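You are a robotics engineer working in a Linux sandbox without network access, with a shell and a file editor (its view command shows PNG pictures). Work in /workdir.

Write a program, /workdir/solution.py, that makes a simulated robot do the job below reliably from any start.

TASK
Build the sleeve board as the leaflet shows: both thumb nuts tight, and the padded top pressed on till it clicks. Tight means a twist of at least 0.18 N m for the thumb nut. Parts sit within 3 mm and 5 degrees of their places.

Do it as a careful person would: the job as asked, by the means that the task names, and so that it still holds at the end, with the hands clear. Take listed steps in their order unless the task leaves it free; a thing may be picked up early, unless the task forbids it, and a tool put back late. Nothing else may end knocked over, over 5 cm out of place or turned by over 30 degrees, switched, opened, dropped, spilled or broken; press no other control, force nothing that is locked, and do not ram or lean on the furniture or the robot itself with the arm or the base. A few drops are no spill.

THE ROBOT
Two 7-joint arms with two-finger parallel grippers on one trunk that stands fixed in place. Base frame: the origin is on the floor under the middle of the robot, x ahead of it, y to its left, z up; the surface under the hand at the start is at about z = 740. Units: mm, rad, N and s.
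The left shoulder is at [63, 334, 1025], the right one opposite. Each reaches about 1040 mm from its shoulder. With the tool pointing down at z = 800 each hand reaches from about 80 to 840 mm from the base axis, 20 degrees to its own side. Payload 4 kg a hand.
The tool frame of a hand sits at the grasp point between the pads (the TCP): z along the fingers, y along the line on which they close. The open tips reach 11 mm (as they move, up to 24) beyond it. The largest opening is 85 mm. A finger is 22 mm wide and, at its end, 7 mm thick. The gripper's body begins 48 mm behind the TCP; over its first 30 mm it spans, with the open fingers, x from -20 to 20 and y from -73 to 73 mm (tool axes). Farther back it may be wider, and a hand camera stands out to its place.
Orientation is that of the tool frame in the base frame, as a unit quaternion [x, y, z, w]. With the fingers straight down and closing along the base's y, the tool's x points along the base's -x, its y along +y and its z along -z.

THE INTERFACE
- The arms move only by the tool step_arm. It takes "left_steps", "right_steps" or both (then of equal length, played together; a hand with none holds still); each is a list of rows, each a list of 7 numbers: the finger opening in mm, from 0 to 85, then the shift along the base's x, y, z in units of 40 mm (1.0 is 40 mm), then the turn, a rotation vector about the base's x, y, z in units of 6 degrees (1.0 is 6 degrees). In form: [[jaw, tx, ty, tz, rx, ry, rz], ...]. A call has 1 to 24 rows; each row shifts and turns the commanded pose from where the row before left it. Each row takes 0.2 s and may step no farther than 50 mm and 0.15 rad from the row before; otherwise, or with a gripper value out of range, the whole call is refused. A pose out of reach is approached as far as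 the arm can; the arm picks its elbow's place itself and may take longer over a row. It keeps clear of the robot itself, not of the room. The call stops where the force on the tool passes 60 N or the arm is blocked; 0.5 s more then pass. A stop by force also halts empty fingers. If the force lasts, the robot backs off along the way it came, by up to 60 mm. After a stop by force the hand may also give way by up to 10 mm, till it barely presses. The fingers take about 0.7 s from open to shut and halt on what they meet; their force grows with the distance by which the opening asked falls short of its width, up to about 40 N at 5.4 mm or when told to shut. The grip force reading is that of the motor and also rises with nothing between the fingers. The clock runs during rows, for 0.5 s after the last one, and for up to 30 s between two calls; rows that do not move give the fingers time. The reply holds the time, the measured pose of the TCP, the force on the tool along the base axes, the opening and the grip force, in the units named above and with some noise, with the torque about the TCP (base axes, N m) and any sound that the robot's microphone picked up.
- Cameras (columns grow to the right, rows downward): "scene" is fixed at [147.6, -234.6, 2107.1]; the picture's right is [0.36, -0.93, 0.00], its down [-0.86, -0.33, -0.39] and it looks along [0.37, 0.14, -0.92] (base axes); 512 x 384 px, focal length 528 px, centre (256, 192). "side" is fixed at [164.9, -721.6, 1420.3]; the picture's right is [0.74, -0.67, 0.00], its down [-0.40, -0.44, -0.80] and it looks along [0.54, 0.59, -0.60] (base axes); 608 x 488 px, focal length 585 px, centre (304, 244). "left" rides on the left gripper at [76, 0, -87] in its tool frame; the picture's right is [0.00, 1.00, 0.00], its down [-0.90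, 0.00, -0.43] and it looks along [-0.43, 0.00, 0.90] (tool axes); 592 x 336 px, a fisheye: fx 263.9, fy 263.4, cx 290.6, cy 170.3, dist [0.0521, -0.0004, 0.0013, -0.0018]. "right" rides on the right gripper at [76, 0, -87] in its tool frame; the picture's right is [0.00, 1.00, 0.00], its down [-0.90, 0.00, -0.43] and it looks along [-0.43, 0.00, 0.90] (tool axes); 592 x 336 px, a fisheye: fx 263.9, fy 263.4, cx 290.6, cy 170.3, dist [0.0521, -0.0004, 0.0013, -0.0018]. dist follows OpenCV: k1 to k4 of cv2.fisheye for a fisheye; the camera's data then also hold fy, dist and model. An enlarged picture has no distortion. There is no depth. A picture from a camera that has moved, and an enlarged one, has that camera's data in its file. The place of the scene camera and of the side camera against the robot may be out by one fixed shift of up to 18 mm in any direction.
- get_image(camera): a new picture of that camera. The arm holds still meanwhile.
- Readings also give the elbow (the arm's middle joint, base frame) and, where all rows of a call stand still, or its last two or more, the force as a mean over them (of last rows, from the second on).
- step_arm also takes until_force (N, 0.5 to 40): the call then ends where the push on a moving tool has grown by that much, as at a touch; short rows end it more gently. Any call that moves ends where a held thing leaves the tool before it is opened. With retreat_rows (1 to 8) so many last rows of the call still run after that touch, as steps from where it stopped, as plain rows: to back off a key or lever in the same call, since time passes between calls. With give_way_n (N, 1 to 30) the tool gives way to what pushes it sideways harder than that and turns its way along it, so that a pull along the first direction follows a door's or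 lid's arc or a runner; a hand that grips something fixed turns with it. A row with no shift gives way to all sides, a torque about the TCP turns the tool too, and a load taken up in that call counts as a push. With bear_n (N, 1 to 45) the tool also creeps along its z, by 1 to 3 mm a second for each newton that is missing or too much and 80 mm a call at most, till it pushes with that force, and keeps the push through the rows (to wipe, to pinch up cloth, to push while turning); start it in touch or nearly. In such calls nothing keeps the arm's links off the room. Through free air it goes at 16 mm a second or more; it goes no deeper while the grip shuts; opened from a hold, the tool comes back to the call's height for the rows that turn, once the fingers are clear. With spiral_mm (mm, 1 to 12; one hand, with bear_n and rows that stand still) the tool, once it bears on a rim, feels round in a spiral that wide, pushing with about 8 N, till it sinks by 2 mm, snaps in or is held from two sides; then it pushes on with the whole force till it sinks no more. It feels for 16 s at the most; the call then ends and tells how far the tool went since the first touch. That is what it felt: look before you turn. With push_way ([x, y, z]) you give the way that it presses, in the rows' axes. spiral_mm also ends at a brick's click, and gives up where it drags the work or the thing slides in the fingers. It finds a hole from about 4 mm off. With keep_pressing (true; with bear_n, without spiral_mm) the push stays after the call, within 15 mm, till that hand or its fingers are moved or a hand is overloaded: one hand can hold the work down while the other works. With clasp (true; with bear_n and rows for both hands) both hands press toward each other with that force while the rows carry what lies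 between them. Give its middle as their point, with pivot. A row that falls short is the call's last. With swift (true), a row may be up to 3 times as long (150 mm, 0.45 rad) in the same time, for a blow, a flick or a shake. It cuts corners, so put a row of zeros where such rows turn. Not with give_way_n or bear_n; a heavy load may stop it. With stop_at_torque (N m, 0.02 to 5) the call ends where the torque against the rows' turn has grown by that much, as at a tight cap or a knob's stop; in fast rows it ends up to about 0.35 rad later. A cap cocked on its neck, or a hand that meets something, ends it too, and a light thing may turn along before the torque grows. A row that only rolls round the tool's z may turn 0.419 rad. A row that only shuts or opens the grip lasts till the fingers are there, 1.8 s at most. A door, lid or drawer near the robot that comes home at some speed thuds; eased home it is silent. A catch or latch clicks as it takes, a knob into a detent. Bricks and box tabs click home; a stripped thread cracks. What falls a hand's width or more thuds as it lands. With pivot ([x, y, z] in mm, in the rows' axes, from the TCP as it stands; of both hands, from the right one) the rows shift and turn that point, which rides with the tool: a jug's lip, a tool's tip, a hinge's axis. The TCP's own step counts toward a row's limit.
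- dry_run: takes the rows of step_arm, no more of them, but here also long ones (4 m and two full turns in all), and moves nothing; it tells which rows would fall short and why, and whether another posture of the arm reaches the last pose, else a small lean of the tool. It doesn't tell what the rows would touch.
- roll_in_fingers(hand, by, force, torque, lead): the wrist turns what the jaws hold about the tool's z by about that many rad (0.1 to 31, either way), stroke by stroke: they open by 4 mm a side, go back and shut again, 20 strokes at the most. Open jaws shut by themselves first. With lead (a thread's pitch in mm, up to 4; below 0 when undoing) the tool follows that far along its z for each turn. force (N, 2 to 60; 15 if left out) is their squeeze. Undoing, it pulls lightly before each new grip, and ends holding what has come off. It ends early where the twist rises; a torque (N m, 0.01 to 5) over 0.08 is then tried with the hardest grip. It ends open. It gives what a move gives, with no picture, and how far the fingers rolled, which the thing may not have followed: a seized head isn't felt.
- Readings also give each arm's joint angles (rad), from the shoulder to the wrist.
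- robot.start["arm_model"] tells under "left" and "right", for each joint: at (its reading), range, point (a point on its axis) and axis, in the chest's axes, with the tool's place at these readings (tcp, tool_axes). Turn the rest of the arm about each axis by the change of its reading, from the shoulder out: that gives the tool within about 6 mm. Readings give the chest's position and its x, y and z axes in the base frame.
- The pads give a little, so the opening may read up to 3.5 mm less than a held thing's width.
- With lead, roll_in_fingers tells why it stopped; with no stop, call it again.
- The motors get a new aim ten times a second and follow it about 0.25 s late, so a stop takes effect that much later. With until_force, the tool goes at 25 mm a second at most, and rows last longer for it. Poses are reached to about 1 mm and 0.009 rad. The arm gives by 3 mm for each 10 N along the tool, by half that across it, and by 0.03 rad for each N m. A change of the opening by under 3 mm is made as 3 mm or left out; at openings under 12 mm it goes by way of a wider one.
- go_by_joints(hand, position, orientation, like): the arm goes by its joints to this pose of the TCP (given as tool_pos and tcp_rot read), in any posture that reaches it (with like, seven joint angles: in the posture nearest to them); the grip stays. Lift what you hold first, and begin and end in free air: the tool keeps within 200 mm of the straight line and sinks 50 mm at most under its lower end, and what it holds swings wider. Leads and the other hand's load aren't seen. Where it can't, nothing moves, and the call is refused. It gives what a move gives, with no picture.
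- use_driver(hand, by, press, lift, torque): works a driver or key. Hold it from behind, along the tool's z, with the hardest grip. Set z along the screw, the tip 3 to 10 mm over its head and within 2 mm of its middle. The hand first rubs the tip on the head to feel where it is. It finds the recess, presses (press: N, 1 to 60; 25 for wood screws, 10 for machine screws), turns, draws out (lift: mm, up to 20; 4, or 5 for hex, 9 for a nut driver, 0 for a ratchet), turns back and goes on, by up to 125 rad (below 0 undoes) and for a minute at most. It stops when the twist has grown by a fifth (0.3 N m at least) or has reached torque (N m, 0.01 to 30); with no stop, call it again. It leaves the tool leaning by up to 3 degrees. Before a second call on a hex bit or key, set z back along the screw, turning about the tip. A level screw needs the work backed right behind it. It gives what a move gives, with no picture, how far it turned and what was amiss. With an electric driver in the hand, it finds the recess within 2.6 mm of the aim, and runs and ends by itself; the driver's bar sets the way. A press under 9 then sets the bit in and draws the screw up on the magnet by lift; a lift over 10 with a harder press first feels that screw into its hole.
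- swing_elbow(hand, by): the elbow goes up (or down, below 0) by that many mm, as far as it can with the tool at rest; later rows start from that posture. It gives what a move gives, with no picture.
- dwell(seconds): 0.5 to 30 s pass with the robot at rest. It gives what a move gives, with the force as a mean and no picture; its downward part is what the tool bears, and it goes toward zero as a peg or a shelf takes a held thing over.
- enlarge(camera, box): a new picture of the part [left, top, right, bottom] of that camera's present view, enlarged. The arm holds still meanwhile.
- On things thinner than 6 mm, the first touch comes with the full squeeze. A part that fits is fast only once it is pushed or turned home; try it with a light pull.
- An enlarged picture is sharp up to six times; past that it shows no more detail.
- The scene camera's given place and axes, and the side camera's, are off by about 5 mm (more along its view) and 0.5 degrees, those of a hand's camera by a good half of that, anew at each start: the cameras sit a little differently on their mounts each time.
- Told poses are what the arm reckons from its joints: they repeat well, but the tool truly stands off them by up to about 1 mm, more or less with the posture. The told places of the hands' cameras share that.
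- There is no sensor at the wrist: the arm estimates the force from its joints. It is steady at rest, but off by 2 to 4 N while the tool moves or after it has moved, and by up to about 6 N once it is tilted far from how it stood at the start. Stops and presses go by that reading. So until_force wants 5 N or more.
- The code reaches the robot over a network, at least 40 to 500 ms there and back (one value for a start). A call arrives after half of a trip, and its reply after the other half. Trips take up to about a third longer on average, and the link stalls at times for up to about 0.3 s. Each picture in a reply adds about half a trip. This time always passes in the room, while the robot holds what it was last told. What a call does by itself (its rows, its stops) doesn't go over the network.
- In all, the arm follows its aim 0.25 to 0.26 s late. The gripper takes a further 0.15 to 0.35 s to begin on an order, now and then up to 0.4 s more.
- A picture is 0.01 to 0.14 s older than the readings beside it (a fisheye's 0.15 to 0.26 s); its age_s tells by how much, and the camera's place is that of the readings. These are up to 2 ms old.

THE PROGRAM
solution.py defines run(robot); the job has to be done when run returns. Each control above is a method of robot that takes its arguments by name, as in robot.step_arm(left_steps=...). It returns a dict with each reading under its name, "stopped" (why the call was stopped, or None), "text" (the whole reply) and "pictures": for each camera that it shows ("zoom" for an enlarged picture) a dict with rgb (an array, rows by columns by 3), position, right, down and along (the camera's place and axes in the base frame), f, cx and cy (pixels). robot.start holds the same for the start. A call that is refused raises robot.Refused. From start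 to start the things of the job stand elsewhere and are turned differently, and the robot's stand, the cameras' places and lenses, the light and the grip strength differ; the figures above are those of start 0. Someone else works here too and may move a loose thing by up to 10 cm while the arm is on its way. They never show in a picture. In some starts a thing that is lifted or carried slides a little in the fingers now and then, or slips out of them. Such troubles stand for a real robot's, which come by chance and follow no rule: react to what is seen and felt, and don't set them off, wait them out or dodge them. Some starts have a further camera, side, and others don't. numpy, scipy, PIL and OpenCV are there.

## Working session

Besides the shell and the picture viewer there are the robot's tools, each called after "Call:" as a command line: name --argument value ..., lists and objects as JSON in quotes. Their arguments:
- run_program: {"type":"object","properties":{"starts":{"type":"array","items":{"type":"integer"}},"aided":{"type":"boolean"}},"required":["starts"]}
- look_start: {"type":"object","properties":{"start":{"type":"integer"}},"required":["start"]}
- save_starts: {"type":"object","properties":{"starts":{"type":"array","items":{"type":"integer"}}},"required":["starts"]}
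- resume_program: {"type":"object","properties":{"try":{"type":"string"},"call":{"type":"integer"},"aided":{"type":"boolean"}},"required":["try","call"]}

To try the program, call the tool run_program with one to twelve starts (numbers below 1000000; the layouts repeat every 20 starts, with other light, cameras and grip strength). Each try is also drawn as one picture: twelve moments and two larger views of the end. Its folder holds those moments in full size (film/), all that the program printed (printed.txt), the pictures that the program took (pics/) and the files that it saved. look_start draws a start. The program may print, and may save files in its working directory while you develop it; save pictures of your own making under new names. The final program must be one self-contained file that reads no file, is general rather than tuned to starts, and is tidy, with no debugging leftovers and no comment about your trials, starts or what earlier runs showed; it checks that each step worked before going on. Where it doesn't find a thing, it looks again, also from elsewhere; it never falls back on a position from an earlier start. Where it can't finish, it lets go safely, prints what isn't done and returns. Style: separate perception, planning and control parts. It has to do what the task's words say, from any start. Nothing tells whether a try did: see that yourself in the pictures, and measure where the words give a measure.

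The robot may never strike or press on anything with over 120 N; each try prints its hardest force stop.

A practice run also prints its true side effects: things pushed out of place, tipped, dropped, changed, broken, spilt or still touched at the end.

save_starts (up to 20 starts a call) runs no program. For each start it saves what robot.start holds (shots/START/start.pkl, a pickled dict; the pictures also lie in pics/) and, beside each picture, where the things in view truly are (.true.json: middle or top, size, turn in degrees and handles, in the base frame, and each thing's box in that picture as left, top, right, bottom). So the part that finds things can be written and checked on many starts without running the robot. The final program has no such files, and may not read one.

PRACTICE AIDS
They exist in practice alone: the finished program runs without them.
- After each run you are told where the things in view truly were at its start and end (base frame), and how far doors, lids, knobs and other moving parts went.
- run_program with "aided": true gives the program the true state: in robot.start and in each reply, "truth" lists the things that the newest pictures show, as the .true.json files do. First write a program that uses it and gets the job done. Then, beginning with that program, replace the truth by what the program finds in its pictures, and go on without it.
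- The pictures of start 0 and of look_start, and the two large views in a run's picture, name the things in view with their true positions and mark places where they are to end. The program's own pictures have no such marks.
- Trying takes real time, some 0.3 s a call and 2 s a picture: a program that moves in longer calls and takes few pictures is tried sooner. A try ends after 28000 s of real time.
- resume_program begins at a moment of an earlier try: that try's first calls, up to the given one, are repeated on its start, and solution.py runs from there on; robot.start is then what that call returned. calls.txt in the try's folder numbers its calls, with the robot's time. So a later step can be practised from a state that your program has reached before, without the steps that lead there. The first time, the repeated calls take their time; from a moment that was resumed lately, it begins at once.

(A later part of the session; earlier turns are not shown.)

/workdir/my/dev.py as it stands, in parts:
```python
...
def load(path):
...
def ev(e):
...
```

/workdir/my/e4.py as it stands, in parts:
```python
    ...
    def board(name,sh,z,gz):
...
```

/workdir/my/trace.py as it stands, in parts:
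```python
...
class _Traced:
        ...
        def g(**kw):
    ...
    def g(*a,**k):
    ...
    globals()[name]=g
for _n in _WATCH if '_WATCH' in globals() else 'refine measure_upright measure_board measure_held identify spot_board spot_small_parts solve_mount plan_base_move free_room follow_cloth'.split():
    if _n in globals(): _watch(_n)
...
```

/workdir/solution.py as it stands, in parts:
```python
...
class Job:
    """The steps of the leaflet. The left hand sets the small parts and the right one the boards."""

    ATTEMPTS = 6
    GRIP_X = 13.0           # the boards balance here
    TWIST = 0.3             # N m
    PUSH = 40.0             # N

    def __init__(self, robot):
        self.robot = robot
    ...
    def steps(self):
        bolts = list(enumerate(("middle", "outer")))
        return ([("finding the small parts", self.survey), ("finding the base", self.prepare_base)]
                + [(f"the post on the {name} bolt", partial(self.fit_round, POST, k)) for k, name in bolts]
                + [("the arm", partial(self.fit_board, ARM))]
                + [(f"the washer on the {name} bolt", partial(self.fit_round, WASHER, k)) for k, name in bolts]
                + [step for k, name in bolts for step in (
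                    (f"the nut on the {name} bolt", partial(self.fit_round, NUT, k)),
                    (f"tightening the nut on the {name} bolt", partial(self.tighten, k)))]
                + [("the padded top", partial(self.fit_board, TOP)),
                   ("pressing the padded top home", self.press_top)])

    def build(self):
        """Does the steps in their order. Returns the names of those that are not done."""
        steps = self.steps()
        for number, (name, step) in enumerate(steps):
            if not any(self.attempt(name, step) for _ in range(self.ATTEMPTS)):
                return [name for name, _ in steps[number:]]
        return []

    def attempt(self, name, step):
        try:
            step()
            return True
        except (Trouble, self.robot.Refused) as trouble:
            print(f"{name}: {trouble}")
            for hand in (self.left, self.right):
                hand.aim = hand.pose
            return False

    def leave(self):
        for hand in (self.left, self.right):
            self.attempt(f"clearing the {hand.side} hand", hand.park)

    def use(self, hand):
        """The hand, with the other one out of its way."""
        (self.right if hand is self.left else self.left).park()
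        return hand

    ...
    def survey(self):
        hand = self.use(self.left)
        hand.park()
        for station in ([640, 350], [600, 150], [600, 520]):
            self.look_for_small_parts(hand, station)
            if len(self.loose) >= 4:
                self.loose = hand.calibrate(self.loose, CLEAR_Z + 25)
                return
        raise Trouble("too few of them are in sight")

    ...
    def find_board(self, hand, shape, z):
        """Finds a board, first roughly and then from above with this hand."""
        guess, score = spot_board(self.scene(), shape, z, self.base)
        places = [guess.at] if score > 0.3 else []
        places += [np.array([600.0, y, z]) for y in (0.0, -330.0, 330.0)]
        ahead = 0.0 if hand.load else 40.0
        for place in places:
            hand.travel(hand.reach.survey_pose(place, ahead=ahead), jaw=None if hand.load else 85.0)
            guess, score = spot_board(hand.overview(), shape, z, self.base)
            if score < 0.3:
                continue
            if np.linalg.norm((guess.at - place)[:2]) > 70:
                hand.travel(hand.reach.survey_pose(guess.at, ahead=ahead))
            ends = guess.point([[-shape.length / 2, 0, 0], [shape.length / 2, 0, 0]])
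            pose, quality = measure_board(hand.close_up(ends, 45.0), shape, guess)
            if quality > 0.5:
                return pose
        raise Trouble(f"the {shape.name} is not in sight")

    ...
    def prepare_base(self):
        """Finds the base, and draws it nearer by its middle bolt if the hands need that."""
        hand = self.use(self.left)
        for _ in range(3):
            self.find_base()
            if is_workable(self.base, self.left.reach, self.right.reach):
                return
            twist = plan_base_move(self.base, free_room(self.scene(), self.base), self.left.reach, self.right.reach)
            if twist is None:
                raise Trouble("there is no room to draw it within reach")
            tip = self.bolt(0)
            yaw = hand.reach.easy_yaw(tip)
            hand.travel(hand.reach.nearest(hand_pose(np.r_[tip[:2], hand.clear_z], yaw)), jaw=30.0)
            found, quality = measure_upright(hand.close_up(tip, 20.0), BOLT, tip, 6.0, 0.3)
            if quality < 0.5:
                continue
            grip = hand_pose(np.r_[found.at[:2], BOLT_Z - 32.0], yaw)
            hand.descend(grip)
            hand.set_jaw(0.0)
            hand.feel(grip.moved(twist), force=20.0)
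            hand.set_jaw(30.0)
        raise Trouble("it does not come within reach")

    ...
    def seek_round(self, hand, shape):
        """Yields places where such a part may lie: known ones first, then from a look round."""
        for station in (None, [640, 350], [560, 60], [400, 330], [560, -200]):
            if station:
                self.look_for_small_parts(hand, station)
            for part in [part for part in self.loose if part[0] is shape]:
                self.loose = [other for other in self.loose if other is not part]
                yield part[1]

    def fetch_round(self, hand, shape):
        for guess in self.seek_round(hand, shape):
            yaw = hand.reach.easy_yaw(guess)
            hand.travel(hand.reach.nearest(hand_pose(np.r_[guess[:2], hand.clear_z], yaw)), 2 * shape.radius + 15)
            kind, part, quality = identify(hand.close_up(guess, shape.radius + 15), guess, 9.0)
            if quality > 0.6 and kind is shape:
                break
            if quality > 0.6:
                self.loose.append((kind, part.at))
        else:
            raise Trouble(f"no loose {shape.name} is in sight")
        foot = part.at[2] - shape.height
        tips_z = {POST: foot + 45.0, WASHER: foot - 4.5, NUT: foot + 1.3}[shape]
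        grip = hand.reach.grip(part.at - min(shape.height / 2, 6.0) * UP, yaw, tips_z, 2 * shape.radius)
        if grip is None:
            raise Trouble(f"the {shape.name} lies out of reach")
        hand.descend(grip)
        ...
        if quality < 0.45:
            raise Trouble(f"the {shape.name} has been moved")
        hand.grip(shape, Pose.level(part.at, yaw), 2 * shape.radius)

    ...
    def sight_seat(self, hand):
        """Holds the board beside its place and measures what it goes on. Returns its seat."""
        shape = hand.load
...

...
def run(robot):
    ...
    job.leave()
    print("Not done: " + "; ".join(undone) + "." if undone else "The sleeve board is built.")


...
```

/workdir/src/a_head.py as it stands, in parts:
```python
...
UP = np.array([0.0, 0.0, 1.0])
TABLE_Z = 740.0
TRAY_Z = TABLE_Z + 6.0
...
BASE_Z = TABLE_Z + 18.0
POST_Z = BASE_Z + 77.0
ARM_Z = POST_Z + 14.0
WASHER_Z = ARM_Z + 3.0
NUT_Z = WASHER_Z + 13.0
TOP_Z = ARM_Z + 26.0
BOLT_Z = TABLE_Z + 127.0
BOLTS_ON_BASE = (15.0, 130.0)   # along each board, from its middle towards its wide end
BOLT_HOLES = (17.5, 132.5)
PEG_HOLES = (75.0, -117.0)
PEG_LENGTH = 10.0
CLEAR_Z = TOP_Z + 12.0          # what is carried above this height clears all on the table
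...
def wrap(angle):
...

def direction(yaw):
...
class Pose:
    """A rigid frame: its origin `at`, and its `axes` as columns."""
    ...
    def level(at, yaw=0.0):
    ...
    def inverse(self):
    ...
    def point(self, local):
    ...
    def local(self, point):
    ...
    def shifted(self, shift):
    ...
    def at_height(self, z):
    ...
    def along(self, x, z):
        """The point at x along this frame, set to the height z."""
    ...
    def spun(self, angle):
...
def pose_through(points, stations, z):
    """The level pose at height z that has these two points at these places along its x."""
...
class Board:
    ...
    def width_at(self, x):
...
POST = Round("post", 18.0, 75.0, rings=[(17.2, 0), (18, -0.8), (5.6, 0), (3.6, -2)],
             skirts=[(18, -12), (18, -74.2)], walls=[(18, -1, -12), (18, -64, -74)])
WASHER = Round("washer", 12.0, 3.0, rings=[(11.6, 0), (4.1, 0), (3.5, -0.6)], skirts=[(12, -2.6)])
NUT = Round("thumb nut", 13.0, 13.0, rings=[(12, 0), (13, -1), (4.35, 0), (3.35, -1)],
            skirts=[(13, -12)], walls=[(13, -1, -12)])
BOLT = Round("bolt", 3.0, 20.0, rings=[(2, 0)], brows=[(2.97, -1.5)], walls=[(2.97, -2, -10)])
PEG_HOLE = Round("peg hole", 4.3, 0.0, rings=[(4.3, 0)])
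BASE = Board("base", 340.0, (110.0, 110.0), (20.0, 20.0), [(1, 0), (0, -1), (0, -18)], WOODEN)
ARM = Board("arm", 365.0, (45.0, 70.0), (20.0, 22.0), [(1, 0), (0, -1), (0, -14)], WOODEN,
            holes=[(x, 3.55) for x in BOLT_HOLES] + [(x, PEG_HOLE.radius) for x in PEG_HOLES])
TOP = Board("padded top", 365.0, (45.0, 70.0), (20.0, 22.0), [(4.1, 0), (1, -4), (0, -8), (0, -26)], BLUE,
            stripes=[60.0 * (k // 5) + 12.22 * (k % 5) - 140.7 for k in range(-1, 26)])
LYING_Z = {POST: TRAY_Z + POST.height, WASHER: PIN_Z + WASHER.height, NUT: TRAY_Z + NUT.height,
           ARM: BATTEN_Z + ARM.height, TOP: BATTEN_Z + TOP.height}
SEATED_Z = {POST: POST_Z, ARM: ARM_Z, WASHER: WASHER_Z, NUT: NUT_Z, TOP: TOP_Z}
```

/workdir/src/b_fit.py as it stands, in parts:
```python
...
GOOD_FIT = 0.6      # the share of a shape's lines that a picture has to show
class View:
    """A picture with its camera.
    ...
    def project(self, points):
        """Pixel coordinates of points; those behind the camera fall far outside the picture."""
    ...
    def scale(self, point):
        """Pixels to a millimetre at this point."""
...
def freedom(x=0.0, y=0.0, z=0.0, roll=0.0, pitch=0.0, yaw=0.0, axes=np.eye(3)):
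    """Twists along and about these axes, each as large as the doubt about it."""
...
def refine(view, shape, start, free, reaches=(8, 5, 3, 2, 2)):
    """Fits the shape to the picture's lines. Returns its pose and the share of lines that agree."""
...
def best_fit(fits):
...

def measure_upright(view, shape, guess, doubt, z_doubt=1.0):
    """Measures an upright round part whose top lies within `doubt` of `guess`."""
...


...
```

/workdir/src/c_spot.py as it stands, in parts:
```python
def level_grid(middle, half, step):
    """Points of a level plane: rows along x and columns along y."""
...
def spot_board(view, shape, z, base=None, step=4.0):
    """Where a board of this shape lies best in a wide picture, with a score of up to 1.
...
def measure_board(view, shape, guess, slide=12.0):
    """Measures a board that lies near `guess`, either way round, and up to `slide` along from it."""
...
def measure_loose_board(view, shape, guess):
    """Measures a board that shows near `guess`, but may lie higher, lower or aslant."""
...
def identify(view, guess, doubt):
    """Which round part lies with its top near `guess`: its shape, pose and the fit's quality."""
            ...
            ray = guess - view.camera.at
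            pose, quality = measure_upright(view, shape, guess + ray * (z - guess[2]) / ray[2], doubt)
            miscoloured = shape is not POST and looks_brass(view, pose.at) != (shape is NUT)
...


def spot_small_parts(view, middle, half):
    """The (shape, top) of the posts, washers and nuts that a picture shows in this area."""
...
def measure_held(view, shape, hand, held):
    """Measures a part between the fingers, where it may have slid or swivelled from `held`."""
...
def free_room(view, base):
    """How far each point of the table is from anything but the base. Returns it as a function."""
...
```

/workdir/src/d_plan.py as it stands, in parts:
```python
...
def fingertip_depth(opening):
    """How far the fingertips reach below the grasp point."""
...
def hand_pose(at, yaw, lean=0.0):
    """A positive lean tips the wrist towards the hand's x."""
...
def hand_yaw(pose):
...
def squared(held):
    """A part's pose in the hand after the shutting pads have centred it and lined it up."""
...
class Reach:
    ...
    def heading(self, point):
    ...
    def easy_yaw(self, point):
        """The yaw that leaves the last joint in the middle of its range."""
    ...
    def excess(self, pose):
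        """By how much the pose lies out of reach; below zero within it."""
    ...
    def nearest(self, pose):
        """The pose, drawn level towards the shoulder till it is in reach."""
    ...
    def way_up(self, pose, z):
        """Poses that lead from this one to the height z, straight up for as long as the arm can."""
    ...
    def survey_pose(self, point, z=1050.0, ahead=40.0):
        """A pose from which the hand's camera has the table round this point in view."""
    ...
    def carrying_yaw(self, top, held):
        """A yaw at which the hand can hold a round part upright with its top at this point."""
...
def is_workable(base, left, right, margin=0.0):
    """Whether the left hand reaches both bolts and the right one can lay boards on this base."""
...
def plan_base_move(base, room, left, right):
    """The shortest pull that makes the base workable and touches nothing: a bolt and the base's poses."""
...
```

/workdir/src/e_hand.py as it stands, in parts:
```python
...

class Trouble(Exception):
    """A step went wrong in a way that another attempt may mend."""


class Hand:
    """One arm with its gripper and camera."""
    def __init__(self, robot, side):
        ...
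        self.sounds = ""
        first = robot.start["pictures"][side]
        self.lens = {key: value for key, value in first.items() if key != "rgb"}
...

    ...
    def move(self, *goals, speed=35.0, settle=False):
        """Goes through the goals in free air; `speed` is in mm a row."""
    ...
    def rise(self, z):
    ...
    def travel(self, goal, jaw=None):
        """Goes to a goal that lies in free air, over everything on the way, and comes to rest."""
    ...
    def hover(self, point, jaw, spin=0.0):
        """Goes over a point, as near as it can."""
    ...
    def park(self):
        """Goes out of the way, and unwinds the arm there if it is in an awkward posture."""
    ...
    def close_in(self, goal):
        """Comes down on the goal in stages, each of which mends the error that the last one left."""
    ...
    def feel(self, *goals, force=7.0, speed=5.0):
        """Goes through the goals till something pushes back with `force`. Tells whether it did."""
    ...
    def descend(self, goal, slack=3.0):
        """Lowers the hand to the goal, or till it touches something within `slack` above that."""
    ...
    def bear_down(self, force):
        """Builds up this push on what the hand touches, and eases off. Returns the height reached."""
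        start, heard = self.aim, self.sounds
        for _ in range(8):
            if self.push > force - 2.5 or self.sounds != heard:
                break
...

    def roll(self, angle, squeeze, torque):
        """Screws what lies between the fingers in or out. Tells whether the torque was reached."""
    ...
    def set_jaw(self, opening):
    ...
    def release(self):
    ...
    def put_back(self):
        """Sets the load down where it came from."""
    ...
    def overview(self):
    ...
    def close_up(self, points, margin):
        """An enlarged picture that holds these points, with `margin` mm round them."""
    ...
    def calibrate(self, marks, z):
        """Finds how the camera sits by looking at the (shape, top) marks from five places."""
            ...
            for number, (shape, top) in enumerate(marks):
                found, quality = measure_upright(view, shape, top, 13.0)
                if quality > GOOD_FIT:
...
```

```bash
cd /workdir && cat >> src/d_plan.py <<'E'


def seat_on(base, shape):
    """Where the arm or the padded top belongs on this base."""
    return base.shifted((BOLTS_ON_BASE[0] - BOLT_HOLES[0]) * base.axes[:, 0]).at_height(SEATED_Z[shape])


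def base_under(board):
    return Pose.level(board.along(BOLT_HOLES[0] - BOLTS_ON_BASE[0], BASE_Z), board.yaw)


def base_with_bolt_at(base, k, point):
    """The base with its bolt k brought to this point and the other one moved as little as can be."""
    bolts = [base.along(x, BASE_Z) for x in BOLTS_ON_BASE]
    bolts[k] = np.r_[point[:2], BASE_Z]
    turned = pose_through(bolts, BOLTS_ON_BASE, BASE_Z)
    return turned.shifted(bolts[k] - turned.along(BOLTS_ON_BASE[k], BASE_Z))


def entry_height(shape):
    """The height of a part's top face as it begins to go on."""
    return TOP_Z + PEG_LENGTH if shape is TOP else BOLT_Z + shape.height


def has_entered(shape, part, seat):
    """Whether a part is far enough on, at both of its ends, to find its seat when let go."""
    stations, depth = {POST: ((-8, 8), 30.0), WASHER: ((-5, 5), 2.0), NUT: ((-5, 5), 4.0),
                       ARM: (BOLT_HOLES, 5.0), TOP: (PEG_HOLES, 5.0)}[shape]
    ends = np.outer(stations, [1, 0, 0])
    aside = np.linalg.norm((part.point(ends) - seat.point(ends))[:, :2], axis=1)
    return aside.max() < 7.0 and part.point(ends)[:, 2].max() < entry_height(shape) - depth
E
cat > src/f_job.py <<'E'


class Job:
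    """The steps of the leaflet. The left hand sets the small parts and the right one the boards."""

    # A step has as many attempts as there are nudges: shifts by which a part is offered anew.
    NUDGES = ((0, 0), (0, 0), (0, 0), (1, 0), (-1, 0), (0, 1), (0, -1), (0, 0), (1.6, 0), (-1.6, 0))
    GRIP_X = 13.0           # the boards balance here

    def __init__(self, robot):
        self.robot = robot
        self.left, self.right = Hand(robot, "left"), Hand(robot, "right")
        self.base = None        # its pose, with x towards the outer bolt
        self.arm_is_on = False
        self.loose = []         # the (shape, top) of the small parts last seen lying loose
        self.failures = 0       # of the present step

    def steps(self):
        bolts = list(enumerate(("middle", "outer")))
        return ([("finding the small parts", self.survey), ("finding the base", self.prepare_base)]
                + [(f"the post on the {name} bolt", partial(self.fit_round, POST, k)) for k, name in bolts]
                + [("setting up the right camera", self.calibrate_right), ("the arm", partial(self.fit_board, ARM)),
                   ("pushing the arm down", self.push_arm_down)]
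                + [(f"the washer on the {name} bolt", partial(self.fit_round, WASHER, k)) for k, name in bolts]
                + [step for k, name in bolts for step in (
                    (f"the nut on the {name} bolt", partial(self.fit_round, NUT, k)),
                    (f"tightening the nut on the {name} bolt", partial(self.tighten, k)))]
                + [("the padded top", partial(self.fit_board, TOP)), ("pressing the top home", self.press_top_home)])

    def build(self):
        """Does the steps in their order. Returns the names of those that are not done."""
        steps = self.steps()
        for number, (name, step) in enumerate(steps):
            self.failures = 0
            while not self.attempt(name, step):
                self.failures += 1
                if self.failures == len(self.NUDGES):
                    return [name for name, _ in steps[number:]]
        return []

    def attempt(self, name, step):
        try:
            step()
            return True
        except (Trouble, self.robot.Refused) as trouble:
            print(f"{name}: {trouble}")
            for hand in (self.left, self.right):
                hand.aim = hand.pose
            return False

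    def leave(self):
        for hand in (self.left, self.right):
            for name, action in (("emptying", hand.put_back), ("clearing", hand.park)):
                any(self.attempt(f"{name} the {hand.side} hand", action) for _ in range(3))

    def use(self, hand):
        """The hand, with the other one out of its way."""
        (self.right if hand is self.left else self.left).park()
        return hand

    def bolt(self, k):
        return self.base.along(BOLTS_ON_BASE[k], BOLT_Z)

    def scene(self):
        self.left.park()
        self.right.park()
        return View(self.robot.get_image(camera="scene")["pictures"]["scene"])

    # ----- finding things

    def survey(self):
        hand = self.use(self.left)
        hand.park()
        for station in ([640, 350], [600, 150], [600, 520]):
            self.look_for_small_parts(hand, station)
            if len(self.loose) >= 4:
                marks = [(shape, np.r_[top[:2], LYING_Z[shape]]) for shape, top in self.loose]
                self.loose = hand.calibrate(marks, CLEAR_Z + 25)
                return
        raise Trouble("too few of them are in sight")

    def calibrate_right(self):
        if self.failures:
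            self.find_base(self.use(self.left))
        marks = [(shape, self.base.along(x, z)) for shape, z in ((BOLT, BOLT_Z), (POST, POST_Z)) for x in BOLTS_ON_BASE]
        self.use(self.right).calibrate(marks, CLEAR_Z + 35)

    def look_for_small_parts(self, hand, station):
        middle, half = np.r_[station, TRAY_Z], np.array([230.0, 200.0])
        hand.travel(hand.reach.survey_pose(middle, 1080.0), jaw=85.0)
        if hand.table_colour is None:
            hand.overview()
        view = hand.close_up(level_grid(middle, half, 50.0).reshape(-1, 3), 10.0)
        found = spot_small_parts(view, middle, half)
        if self.base is not None:
            seats = view.project(np.array([self.base.along(x, z) for x in BOLTS_ON_BASE
                                           for z in (POST_Z, WASHER_Z, NUT_Z)]))
            found = [(shape, top) for shape, top in found
                     if np.linalg.norm(seats - view.project(top), axis=1).min() > 12 * view.scale(top)]
        self.loose = found + [part for part in self.loose if (np.abs(part[1] - middle)[:2] > half).any()]

    def look_down_on(self, hand, place):
        hand.travel(hand.reach.survey_pose(place, ahead=0.0 if hand.load else 40.0), None if hand.load else 85.0)

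    def picture_board(self, hand, guess):
        """A picture from above of the board near `guess`, and of what may stand on it."""
        if np.linalg.norm((guess.at - hand.pose.point([40, 0, 0]))[:2]) > 70:
            self.look_down_on(hand, guess.at)
        return hand.close_up([guess.along(x, z) for x in (-185, 185) for z in (BASE_Z, ARM_Z)], 45.0)

    def spot_boards(self, hand, shape, z):
        """Yields rough poses of a board: where the scene camera has it, then from a look round."""
        guess, score = spot_board(self.scene(), shape, z, self.base)
        for place in [guess.at] * (score > 0.3) + [np.array([600.0, y, z]) for y in (0.0, -330.0, 330.0)]:
            self.look_down_on(hand, place)
            guess, score = spot_board(hand.overview(), shape, z, self.base)
            if score > 0.3:
                yield guess

    def find_base(self, hand):
        """Finds the base by the arm on it, or by its outline and the side on which the middle bolt stands."""
        for guess in self.spot_boards(hand, BASE, BASE_Z):
            view = self.picture_board(hand, guess)
            if self.arm_is_on:
                arm, quality = measure_board(view, ARM, guess.at_height(ARM_Z), slide=70.0)
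                if quality > 0.45:
                    self.base = base_under(arm)
                    return
                continue
            outline, quality = measure_board(view, BASE, guess)
            if quality > GOOD_FIT:
                view = hand.close_up(outline.along(0, BOLT_Z), 45.0)
                base, quality = best_fit((base, measure_upright(view, BOLT, base.along(BOLTS_ON_BASE[0], BOLT_Z), 4.0)[1])
                                         for base in (outline, outline.spun(np.pi)))
                if quality > GOOD_FIT:
                    self.base = base
                    return
        raise Trouble("the base is not in sight")

    def prepare_base(self):
        """Finds the base, and draws it nearer by a bolt if the hands need that."""
        hand = self.use(self.left)
        for _ in range(4):
            self.find_base(hand)
            if is_workable(self.base, self.left.reach, self.right.reach):
                return
            plan = plan_base_move(self.base, free_room(self.scene(), self.base), self.left.reach, self.right.reach)
            if plan is None:
                raise Trouble("there is no room to draw it within reach")
            self.draw_base(hand, *plan)
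        raise Trouble("it does not come within reach")

    def draw_base(self, hand, k, poses):
        hand.hover(self.bolt(k), 30.0)
        tip, quality = measure_upright(hand.close_up(self.bolt(k), 20.0), BOLT, self.bolt(k), 6.0)
        if quality < GOOD_FIT:
            raise Trouble("the base has been moved")
        grip = hand.reach.grip(tip.at - 45.0 * UP, hand.reach.easy_yaw(tip.at), BOLT_Z - 56.0, 2 * BOLT.radius)
        if grip is None:
            raise Trouble("its bolt stands out of reach")
        hand.descend(grip)
        hand.set_jaw(0.0)
        hand.feel(*(pose @ self.base.at_height(BASE_Z).inverse() @ grip for pose in poses), force=20.0)
        hand.set_jaw(30.0)

    # ----- what all parts share

    def measure_load(self, hand, also=()):
        """Notes how the load now sits in the fingers. Returns the picture, or None if that fails."""
        shape, part = hand.load, hand.part
        if isinstance(shape, Board):
            view = hand.close_up(hand.pose.point([[-88, 0, 0], [67, 0, 0]]), 32.0)
        else:
            view = hand.close_up([part.at, part.point(-shape.height * UP), *also], shape.radius + 8)
        held, quality = measure_held(view, shape, hand.pose, hand.held)
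        if quality < 0.5 or held.tilt > 0.5:
            return None
        hand.held = held
        return view

    def check_load(self, hand, also=()):
        """Measures the load, and puts it back for a new grip if it sits badly."""
        view = self.measure_load(hand, also)
        if view is None:
            hand.put_back()
            raise Trouble("it sat badly in the fingers")
        return view

    def lower(self, hand, seat):
        """Lowers the load towards its seat till it meets something. Tells whether it has gone on."""
        offer = seat.shifted(seat.axes[:, :2] @ self.NUDGES[self.failures])
        hand.close_in(offer.at_height(entry_height(hand.load) + 2.5) @ hand.held.inverse())
        hand.feel(offer.shifted(-2.0 * UP) @ hand.held.inverse(), speed=3.0)
        return self.is_on(hand, seat)

    def is_on(self, hand, seat):
        return self.measure_load(hand) is not None and has_entered(hand.load, hand.part, seat)

    def press(self, shape, x, force):
        """Presses on a board with the shut fingertips. Returns how far it then stands above its seat."""
        spot = seat_on(self.base, shape).point([x, 0, 0])
        hand = self.use(min((self.right, self.left), key=lambda h: max(h.reach.excess(Pose(spot + 45 * UP)), 0)))
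        goal = hand.reach.grip(spot, hand.reach.easy_yaw(spot), spot[2], 0.0)
        if goal is None:
            raise Trouble(f"the {shape.name} lies out of reach")
        hand.travel(hand.reach.way_up(goal, hand.clear_z + 3.0)[-1], jaw=0.0)
        hand.descend(goal.shifted(-8.0 * UP), slack=np.inf)
        if hand.pose.at[2] < goal.at[2] - 5.0:
            raise Trouble(f"the {shape.name} is not under the fingers")
        return hand.bear_down(force) - goal.at[2]

    # ----- posts, washers and nuts

    def seek_round(self, hand, shape):
        """Yields places where such a part may lie: known ones first, then from a look round."""
        for station in (None, [640, 350], [560, 60], [400, 330], [560, -200]):
            if station:
                self.look_for_small_parts(hand, station)
            for part in [part for part in self.loose if part[0] is shape]:
                self.loose = [other for other in self.loose if other is not part]
                yield part[1]

    def fetch_round(self, hand, shape):
        for guess in self.seek_round(hand, shape):
            hand.hover(guess, 2 * shape.radius + 15)
            kind, part, quality = identify(hand.close_up(guess, shape.radius + 15), guess, 9.0)
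            if quality > GOOD_FIT and kind is shape:
                break
            if quality > GOOD_FIT:
                self.loose.append((kind, part.at))
        else:
            raise Trouble(f"no loose {shape.name} is in sight")
        yaw, foot = hand.reach.easy_yaw(part.at), part.at[2] - shape.height
        tips_z = foot + {POST: 45.0, WASHER: -4.5, NUT: 1.3}[shape]
        grip = hand.reach.grip(part.at - min(shape.height / 2, 6.0) * UP, yaw, tips_z, 2 * shape.radius)
        if grip is None:
            raise Trouble(f"the {shape.name} lies out of reach")
        hand.descend(grip, slack=6.0)
        part, quality = measure_upright(hand.close_up(part.at, shape.radius + 10), shape, part.at, 5.0, 1.0)
        if quality < 0.45:
            raise Trouble(f"the {shape.name} has been moved")
        hand.grip(shape, Pose.level(part.at, yaw), 2 * shape.radius)

    def sight_bolt(self, hand, k):
        """Holds the load beside the bolt and measures both. Returns the load's seat."""
        shape, guess = hand.load, self.bolt(k)
        top = guess + (shape.height + 10.0) * UP
        yaw = hand.reach.carrying_yaw(top, hand.held)
        hand.travel(hand.reach.nearest(Pose.level(top + 25.0 * direction(yaw), yaw) @ hand.held.inverse()))
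        tip, quality = measure_upright(self.check_load(hand, [guess]), BOLT, guess, 16.0)
        if quality < 0.7:
            self.find_base(hand)
            raise Trouble("the bolt was not in its place")
        self.base = base_with_bolt_at(self.base, k, tip.at)
        return Pose.level(tip.at, yaw).at_height(SEATED_Z[shape])

    def find_on_bolt(self, hand, shape, k):
        """Looks from up to three sides for such a part on the bolt. Returns its pose, or None."""
        for spin in (0.0, 1.2, -1.2):
            if spin > 0:
                self.find_base(hand)
            top = self.base.along(BOLTS_ON_BASE[k], SEATED_Z[shape] + 3.0 * (shape is NUT))
            hand.hover(top, 2 * shape.radius + 15, spin)
            part, quality = measure_upright(hand.close_up(top, shape.radius + 12), shape, top, 7.0, 3.0)
            if quality > 0.55:
                return part
        return None

    def fit_round(self, shape, k):
        hand = self.use(self.left)
        if hand.load is None:
            if self.failures and self.find_on_bolt(hand, shape, k):
                return
            self.fetch_round(hand, shape)
        if not self.lower(hand, self.sight_bolt(hand, k)):
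            raise Trouble("it did not go on")
        self.base = base_with_bolt_at(self.base, k, hand.part.at)
        hand.release()
        if not self.find_on_bolt(hand, shape, k):
            raise Trouble("it is not on the bolt")

    def tighten(self, k):
        """Runs the nut down with a light grip, then turns it home with the hardest."""
        hand = self.use(self.left)
        nut = self.find_on_bolt(hand, NUT, k)
        if nut is None:
            self.fit_round(NUT, k)
            raise Trouble("the nut had come off")
        z = nut.at[2] - NUT.height + 3.0 + fingertip_depth(2 * NUT.radius)
        hand.descend(hand_pose(np.r_[nut.at[:2], z], hand_yaw(hand.aim)))
        snug = any(hand.roll(31.0, 15, SNUG_TWIST) for _ in range(5))
        if snug:
            for _ in range(3):
                hand.roll(0.8, 60, FULL_TWIST)
        tight = snug and any(hand.roll(0.8, 60, PROOF_TWIST) for _ in range(3))
        self.base = base_with_bolt_at(self.base, k, hand.pose.at)
        nut = self.find_on_bolt(hand, NUT, k)
        if not tight or nut is None or nut.at[2] > NUT_Z + 2.5:
            raise Trouble("the nut is not tight on its washer")

    # ----- the arm and the padded top

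    def find_board(self, hand, shape):
        guesses = self.spot_boards(hand, shape, LYING_Z[shape])
        for guess in itertools.chain([seat_on(self.base, shape)] * bool(self.failures), guesses):
            pose, quality = measure_loose_board(self.picture_board(hand, guess), shape, guess)
            if quality > 0.5:
                return pose
        raise Trouble(f"the {shape.name} is not in sight")

    def fetch_board(self, hand, shape, part):
        width = shape.width_at(self.GRIP_X + 11.0)
        middle = part.point([self.GRIP_X, 0, -shape.height / 2])
        tips_z = middle[2] - shape.height / 2 - (10.0 if shape is ARM else 4.0)
        grip = hand.reach.grip(middle, part.yaw, max(tips_z, TABLE_Z + 1.0), width)
        if grip is None:
            raise Trouble(f"the {shape.name} lies out of reach")
        hand.travel(hand.reach.way_up(grip, max(hand.clear_z, grip.at[2] + 50.0))[-1], jaw=width + 17.0)
        view = hand.close_up(part.point([[-90, 0, 0], [150, 0, 0]]), 40.0)
        part, quality = refine(view, shape, part, freedom(x=2, y=2, z=1, yaw=0.01, axes=part.axes))
        if quality < 0.45:
            raise Trouble(f"the {shape.name} has been moved")
        hand.descend(grip, slack=12.0)
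        hand.grip(shape, part, width)
        hand.rise(hand.clear_z)
        back = max(hand.aim.at[0] - 590.0, 0.0)         # clear of the leaflet before it is swung round
        hand.move(hand.aim.shifted([-back, 0, 0]), settle=True)
        self.check_load(hand)

    def sight_seat(self, hand):
        """Holds the board beside its place and measures what it goes on. Returns its seat."""
        shape = hand.load
        mark, stations, z = (BOLT, BOLT_HOLES, BOLT_Z) if shape is ARM else (PEG_HOLE, PEG_HOLES, ARM_Z)
        seat = seat_on(self.base, shape)
        aside = -68.0 * np.sign(np.sin(hand.reach.heading(seat.at) - seat.yaw))
        fits = []
        for x in stations:
            pose = seat.shifted(seat.axes @ [x + 20.0, aside, 0]) @ hand.held.inverse()
            hand.travel(hand.reach.nearest(pose.at_height(hand.clear_z + 10.0)))
            fits.append(measure_upright(hand.close_up(seat.along(x, z), 22.0), mark, seat.along(x, z), 12.0))
        places = [pose.at for pose, _ in fits]
        stretch = np.linalg.norm(places[1] - places[0]) - abs(stations[1] - stations[0])
        if min(quality for _, quality in fits) < 0.55 or abs(stretch) > 2.0:
            self.find_base(self.use(self.left))
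            raise Trouble(f"the {mark.name}s were not in their places")
        seat = pose_through(places, stations, SEATED_Z[shape])
        self.base = base_under(seat)
        return seat

    def ease_in(self, hand, seat):
        """Loosens the fingers so that the top's own weight takes its pegs in, and sways it if need be."""
        middle, across = hand.aim, hand.aim.axes[:, 1]
        hand.set_jaw(hand.width + 5.0)
        for sway in (0.0, 4.0):
            hand.move(middle.shifted(sway * across), middle.shifted(-sway * across), middle, speed=1.5, settle=True)
            if self.is_on(hand, seat):
                return True
        hand.set_jaw(0.0)
        hand.held = squared(hand.held)
        return False

    def fit_board(self, shape):
        hand = self.use(self.right)
        if hand.load is None:
            if not self.failures:
                self.find_base(hand)
            part = self.find_board(hand, shape)
            if has_entered(shape, part, seat_on(self.base, shape)):
                return
            self.fetch_board(hand, shape, part)
        seat = self.sight_seat(hand)
        hand.travel(seat.at_height(entry_height(shape) + 12.0) @ hand.held.inverse())
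        self.check_load(hand)
        if not (self.lower(hand, seat) or shape is TOP and self.ease_in(hand, seat)):
            raise Trouble("it did not go on")
        self.base = base_under(hand.part)
        hand.release()

    def push_arm_down(self):
        self.arm_is_on = True
        if self.failures:
            self.find_base(self.use(self.right))
        if self.press(ARM, np.mean(BOLT_HOLES) + (0, 28, -28)[self.failures % 3], 20.0) > 3.0:
            raise Trouble("it sticks on the bolts")

    def press_top_home(self):
        for force in (32.0, 52.0):
            gaps = [self.press(TOP, x, force) for x in PEG_HOLES]
            if "snap" in self.left.sounds + self.right.sounds and max(gaps) < 3.0:
                return
        raise Trouble("it did not click")


def run(robot):
    job = Job(robot)
    undone = job.build()
    job.leave()
    print("Not done: " + "; ".join(undone) + "." if undone else "The sleeve board is built.")
E
python3 - <<'E'
p='/workdir/src/b_fit.py'; s=open(p).read()
s=s.replace("doubt, z_doubt=1.0):","doubt, z_doubt=0.0):")
open(p,'w').write(s)
p='/workdir/src/c_spot.py'; s=open(p).read()
s=s.replace("/ ray[2], doubt)","/ ray[2], doubt, 10.0)")
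open(p,'w').write(s)
p='/workdir/src/e_hand.py'; s=open(p).read()
s=s.replace("shape, top, 13.0)","shape, top, 13.0, 3.0)")
s=s.replace('''

class Trouble''','''
SNUG_TWIST = 0.08       # N m; a nut that takes this has reached its washer
FULL_TWIST = 0.45       # as the wrist reads it; the nut keeps a good deal less
PROOF_TWIST = 0.3


class Trouble''',1)
s=s.replace('''        start, heard = self.aim, self.sounds
''','''        start = self.aim
''').replace("self.push > force - 2.5 or self.sounds != heard:","self.push > force - 2.5 or self.pose.at[2] < start.at[2] - 35.0:")
open(p,'w').write(s)
p='/workdir/my/trace.py'; s=open(p).read()
s=s.replace("follow_cloth","measure_loose_board has_entered")
open(p,'w').write(s)
E
cat > my/t23.py <<'E'
exec(open('my/dev.py').read())
fmt=lambda p:f'{np.round(p.at,1)} y{np.degrees(p.yaw):.1f} t{np.degrees(p.tilt):.1f}'
for run in sorted(glob.glob('runs/009*'))[::1]:
    L=load(run+'/log.pkl'); seen=set()
    for i,e in enumerate(L):
        t=e['tag']; fish=e['pic'].get('model')=='fisheye'
        if e['cam']=='scene' or fish: continue
        v=ev(e); t0=time.time()
        if t.startswith('look_for') and t not in seen:
            f=spot_small_parts(v,np.r_[640,350,746.],np.array([230.,200])); print(run[-2:],'small',[(s.name[0],round(p[2]-LYING_Z[s],1)) for s,p in f],round(time.time()-t0,1)); seen.add(t)
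        elif t=='find_board<find_base':
            on=any(x['tag']=='fit_board' and x['mount'] for x in L[:i]); key=(t,on)
            if key in seen or e['load']: continue
            seen.add(key); g,sc=spot_board(ev(L[i-1]),BASE,BASE_Z)
            a,q=measure_board(v,ARM,g.at_height(ARM_Z),70); b,qb=measure_board(v,BASE,g); c,qc=measure_loose_board(v,ARM,g.at_height(ARM_Z))
            print(run[-2:],e['n'],'arm on' if on else 'bare','arm',round(q,2),'base',round(qb,2),'loose arm',round(qc,2),round(time.time()-t0,1))
        elif t=='find_board<fetch_board':
            sh=TOP if any(x['tag'].endswith('tighten') for x in L[:i]) else ARM
            if (t,sh) in seen: continue
            seen.add((t,sh)); g,sc=spot_board(ev(L[i-1]),sh,LYING_Z[sh],Pose(*e['base'])); a,q=measure_loose_board(v,sh,g); print(run[-2:],e['n'],sh.name,fmt(a),round(q,2),round(time.time()-t0,1))
        elif t=='fit_board' and e['mount'] and t not in seen:
            seen.add(t); g,sc=spot_board(v,BASE,BASE_Z); a,q=measure_board(v,ARM,g.at_height(ARM_Z),70); s=seat_on(Pose(*e['base']),ARM); c,qc=measure_loose_board(v,ARM,s)
            print(run[-2:],e['n'],'seated: rough',s.local(g.at)[:2].round(),round(np.degrees(wrap(2*(g.yaw-s.yaw))/2)),'->',s.local(a.at).round(1),round(q,2),'loose',s.local(c.at).round(1),round(qc,2))
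E
python3 my/t23.py 2>&1 | sed 's/np.float64//g'
```

```text
23 small [('p', (0.6)), ('p', (-1.6)), ('t', (-12.7)), ('w', (8.2)), ('w', (5.7)), ('t', (-3.7))] 0.9
23 18 bare arm 0.28 base 0.85 loose arm 0.27 2.3
23 67 arm [ 750.8 -298.3  774.9] y176.4 t0.0 0.96 1.2
23 90 seated: rough [-56.   4.] 7 -> [-0.2  0.6  0.3] 0.89 loose [-0.2  0.6  0.3] 0.88
25 small [('p', (-0.9)), ('p', (-1.1)), ('t', (-16.2)), ('w', (-2.2)), ('w', (6.2)), ('t', (-5.8)), ('t', (-15.9))] 0.9
25 17 bare arm 0.33 base 0.99 loose arm 0.29 1.6
25 82 arm [ 795.  -266.6  776.6] y-175.1 t0.0 0.96 1.5
25 106 seated: rough [37.  6.] 2 -> [1.3 1.5 2.1] 0.73 loose [1.3 1.5 2.1] 0.73
25 218 padded top [ 802.5 -360.5  788.8] y-175.1 t0.0 0.8 1.7
25 235 arm on arm 0.62 base 0.51 loose arm 0.62 1.6
33 small [('p', (-3.4)), ('p', (-2.0)), ('t', (-16.9)), ('t', (-10.0)), ('w', (-1.1)), ('w', (-1.9)), ('t', (-21.3))] 0.9
33 17 bare arm 0.34 base 1.0 loose arm 0.31 2.4
33 82 arm [ 689.7 -290.3  776.4] y-169.9 t0.0 0.97 1.5
33 107 seated: rough [11. -0.] 1 -> [7.8 0.1 2. ] 0.6 loose [7.8 0.1 2. ] 0.6
33 small [('w', (12.1)), ('t', (-10.4)), ('t', (-16.8)), ('t', (-14.6))] 0.8
38 small [('p', (-5.4)), ('p', (-7.1)), ('t', (-18.7)), ('t', (-8.0)), ('w', (-0.1)), ('w', (-3.1)), ('t', (-15.2))] 0.9
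38 17 bare arm 0.32 base 1.0 loose arm 0.31 2.5
38 66 arm [ 799.8 -275.6  774.3] y-178.6 t0.0 0.95 1.4
38 89 seated: rough [74.  4.] 4 -> [ 1.2 -0.2  0.5] 0.7 loose [ 1.2 -0.2  0.5] 0.7
38 small [('w', (8.8)), ('t', (-7.3))] 0.8
41 small [('p', (0.1)), ('p', (0.1)), ('w', (2.0)), ('t', (-9.9)), ('w', (1.0)), ('t', (-2.4))] 0.8
41 18 bare arm 0.29 base 1.0 loose arm 0.29 1.9
41 83 arm [ 755.2 -345.   773.3] y174.7 t0.0 0.95 1.6
41 106 seated: rough [ 2. -0.] 1 -> [72.  -7.4 -0.1] 0.33 loose [-0.7 -0.3  2.2] 0.59
47 small [('p', (-1.4)), ('p', (-2.6)), ('t', (-17.4)), ('w', (4.5)), ('t', (-14.5)), ('w', (3.4)), ('t', (-17.5)), ('t', (-14.2))] 0.9
47 17 bare arm 0.32 base 0.86 loose arm 0.35 2.6
47 66 arm [ 780.2 -193.4  776.1] y-165.4 t0.0 0.97 1.5
47 89 seated: rough [-67.   6.] 8 -> [-1.1  6.7  1.4] 0.32 loose [-0.8  2.   2. ] 0.84
47 200 padded top [ 803.5 -284.3  788.6] y-165.4 t0.0 0.79 1.7
51 small [('p', (-0.2)), ('p', (0.3)), ('t', (-11.5)), ('w', (1.2)), ('w', (0.1)), ('t', (-4.3))] 0.8
51 18 bare arm 0.33 base 1.0 loose arm 0.29 2.2
51 115 arm [ 730.7 -308.3  775.8] y-177.2 t0.0 0.96 1.4
51 138 seated: rough [39. -3.] -3 -> [0.1 1.5 1.7] 0.71 loose [0.1 1.5 1.8] 0.71
51 247 padded top [ 734.9 -402.6  788.1] y-177.1 t0.0 0.75 1.3
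54 small [('p', (7.6)), ('p', (7.3)), ('t', (-12.0)), ('w', (5.5)), ('w', (6.2)), ('t', (-1.7))] 0.7
54 18 bare arm 0.33 base 1.0 loose arm 0.3 2.0
54 84 arm [ 735.1 -262.7  776.9] y-171.5 t0.0 0.87 1.5
54 107 seated: rough [0. 0.] 1 -> [-1.6 -0.2  3. ] 0.52 loose [-1.6 -0.2  3. ] 0.51
54 218 padded top [ 749.4 -355.6  789.1] y-171.4 t0.0 0.74 1.3
54 235 arm on arm 0.57 base 0.41 loose arm 0.33 1.6
```

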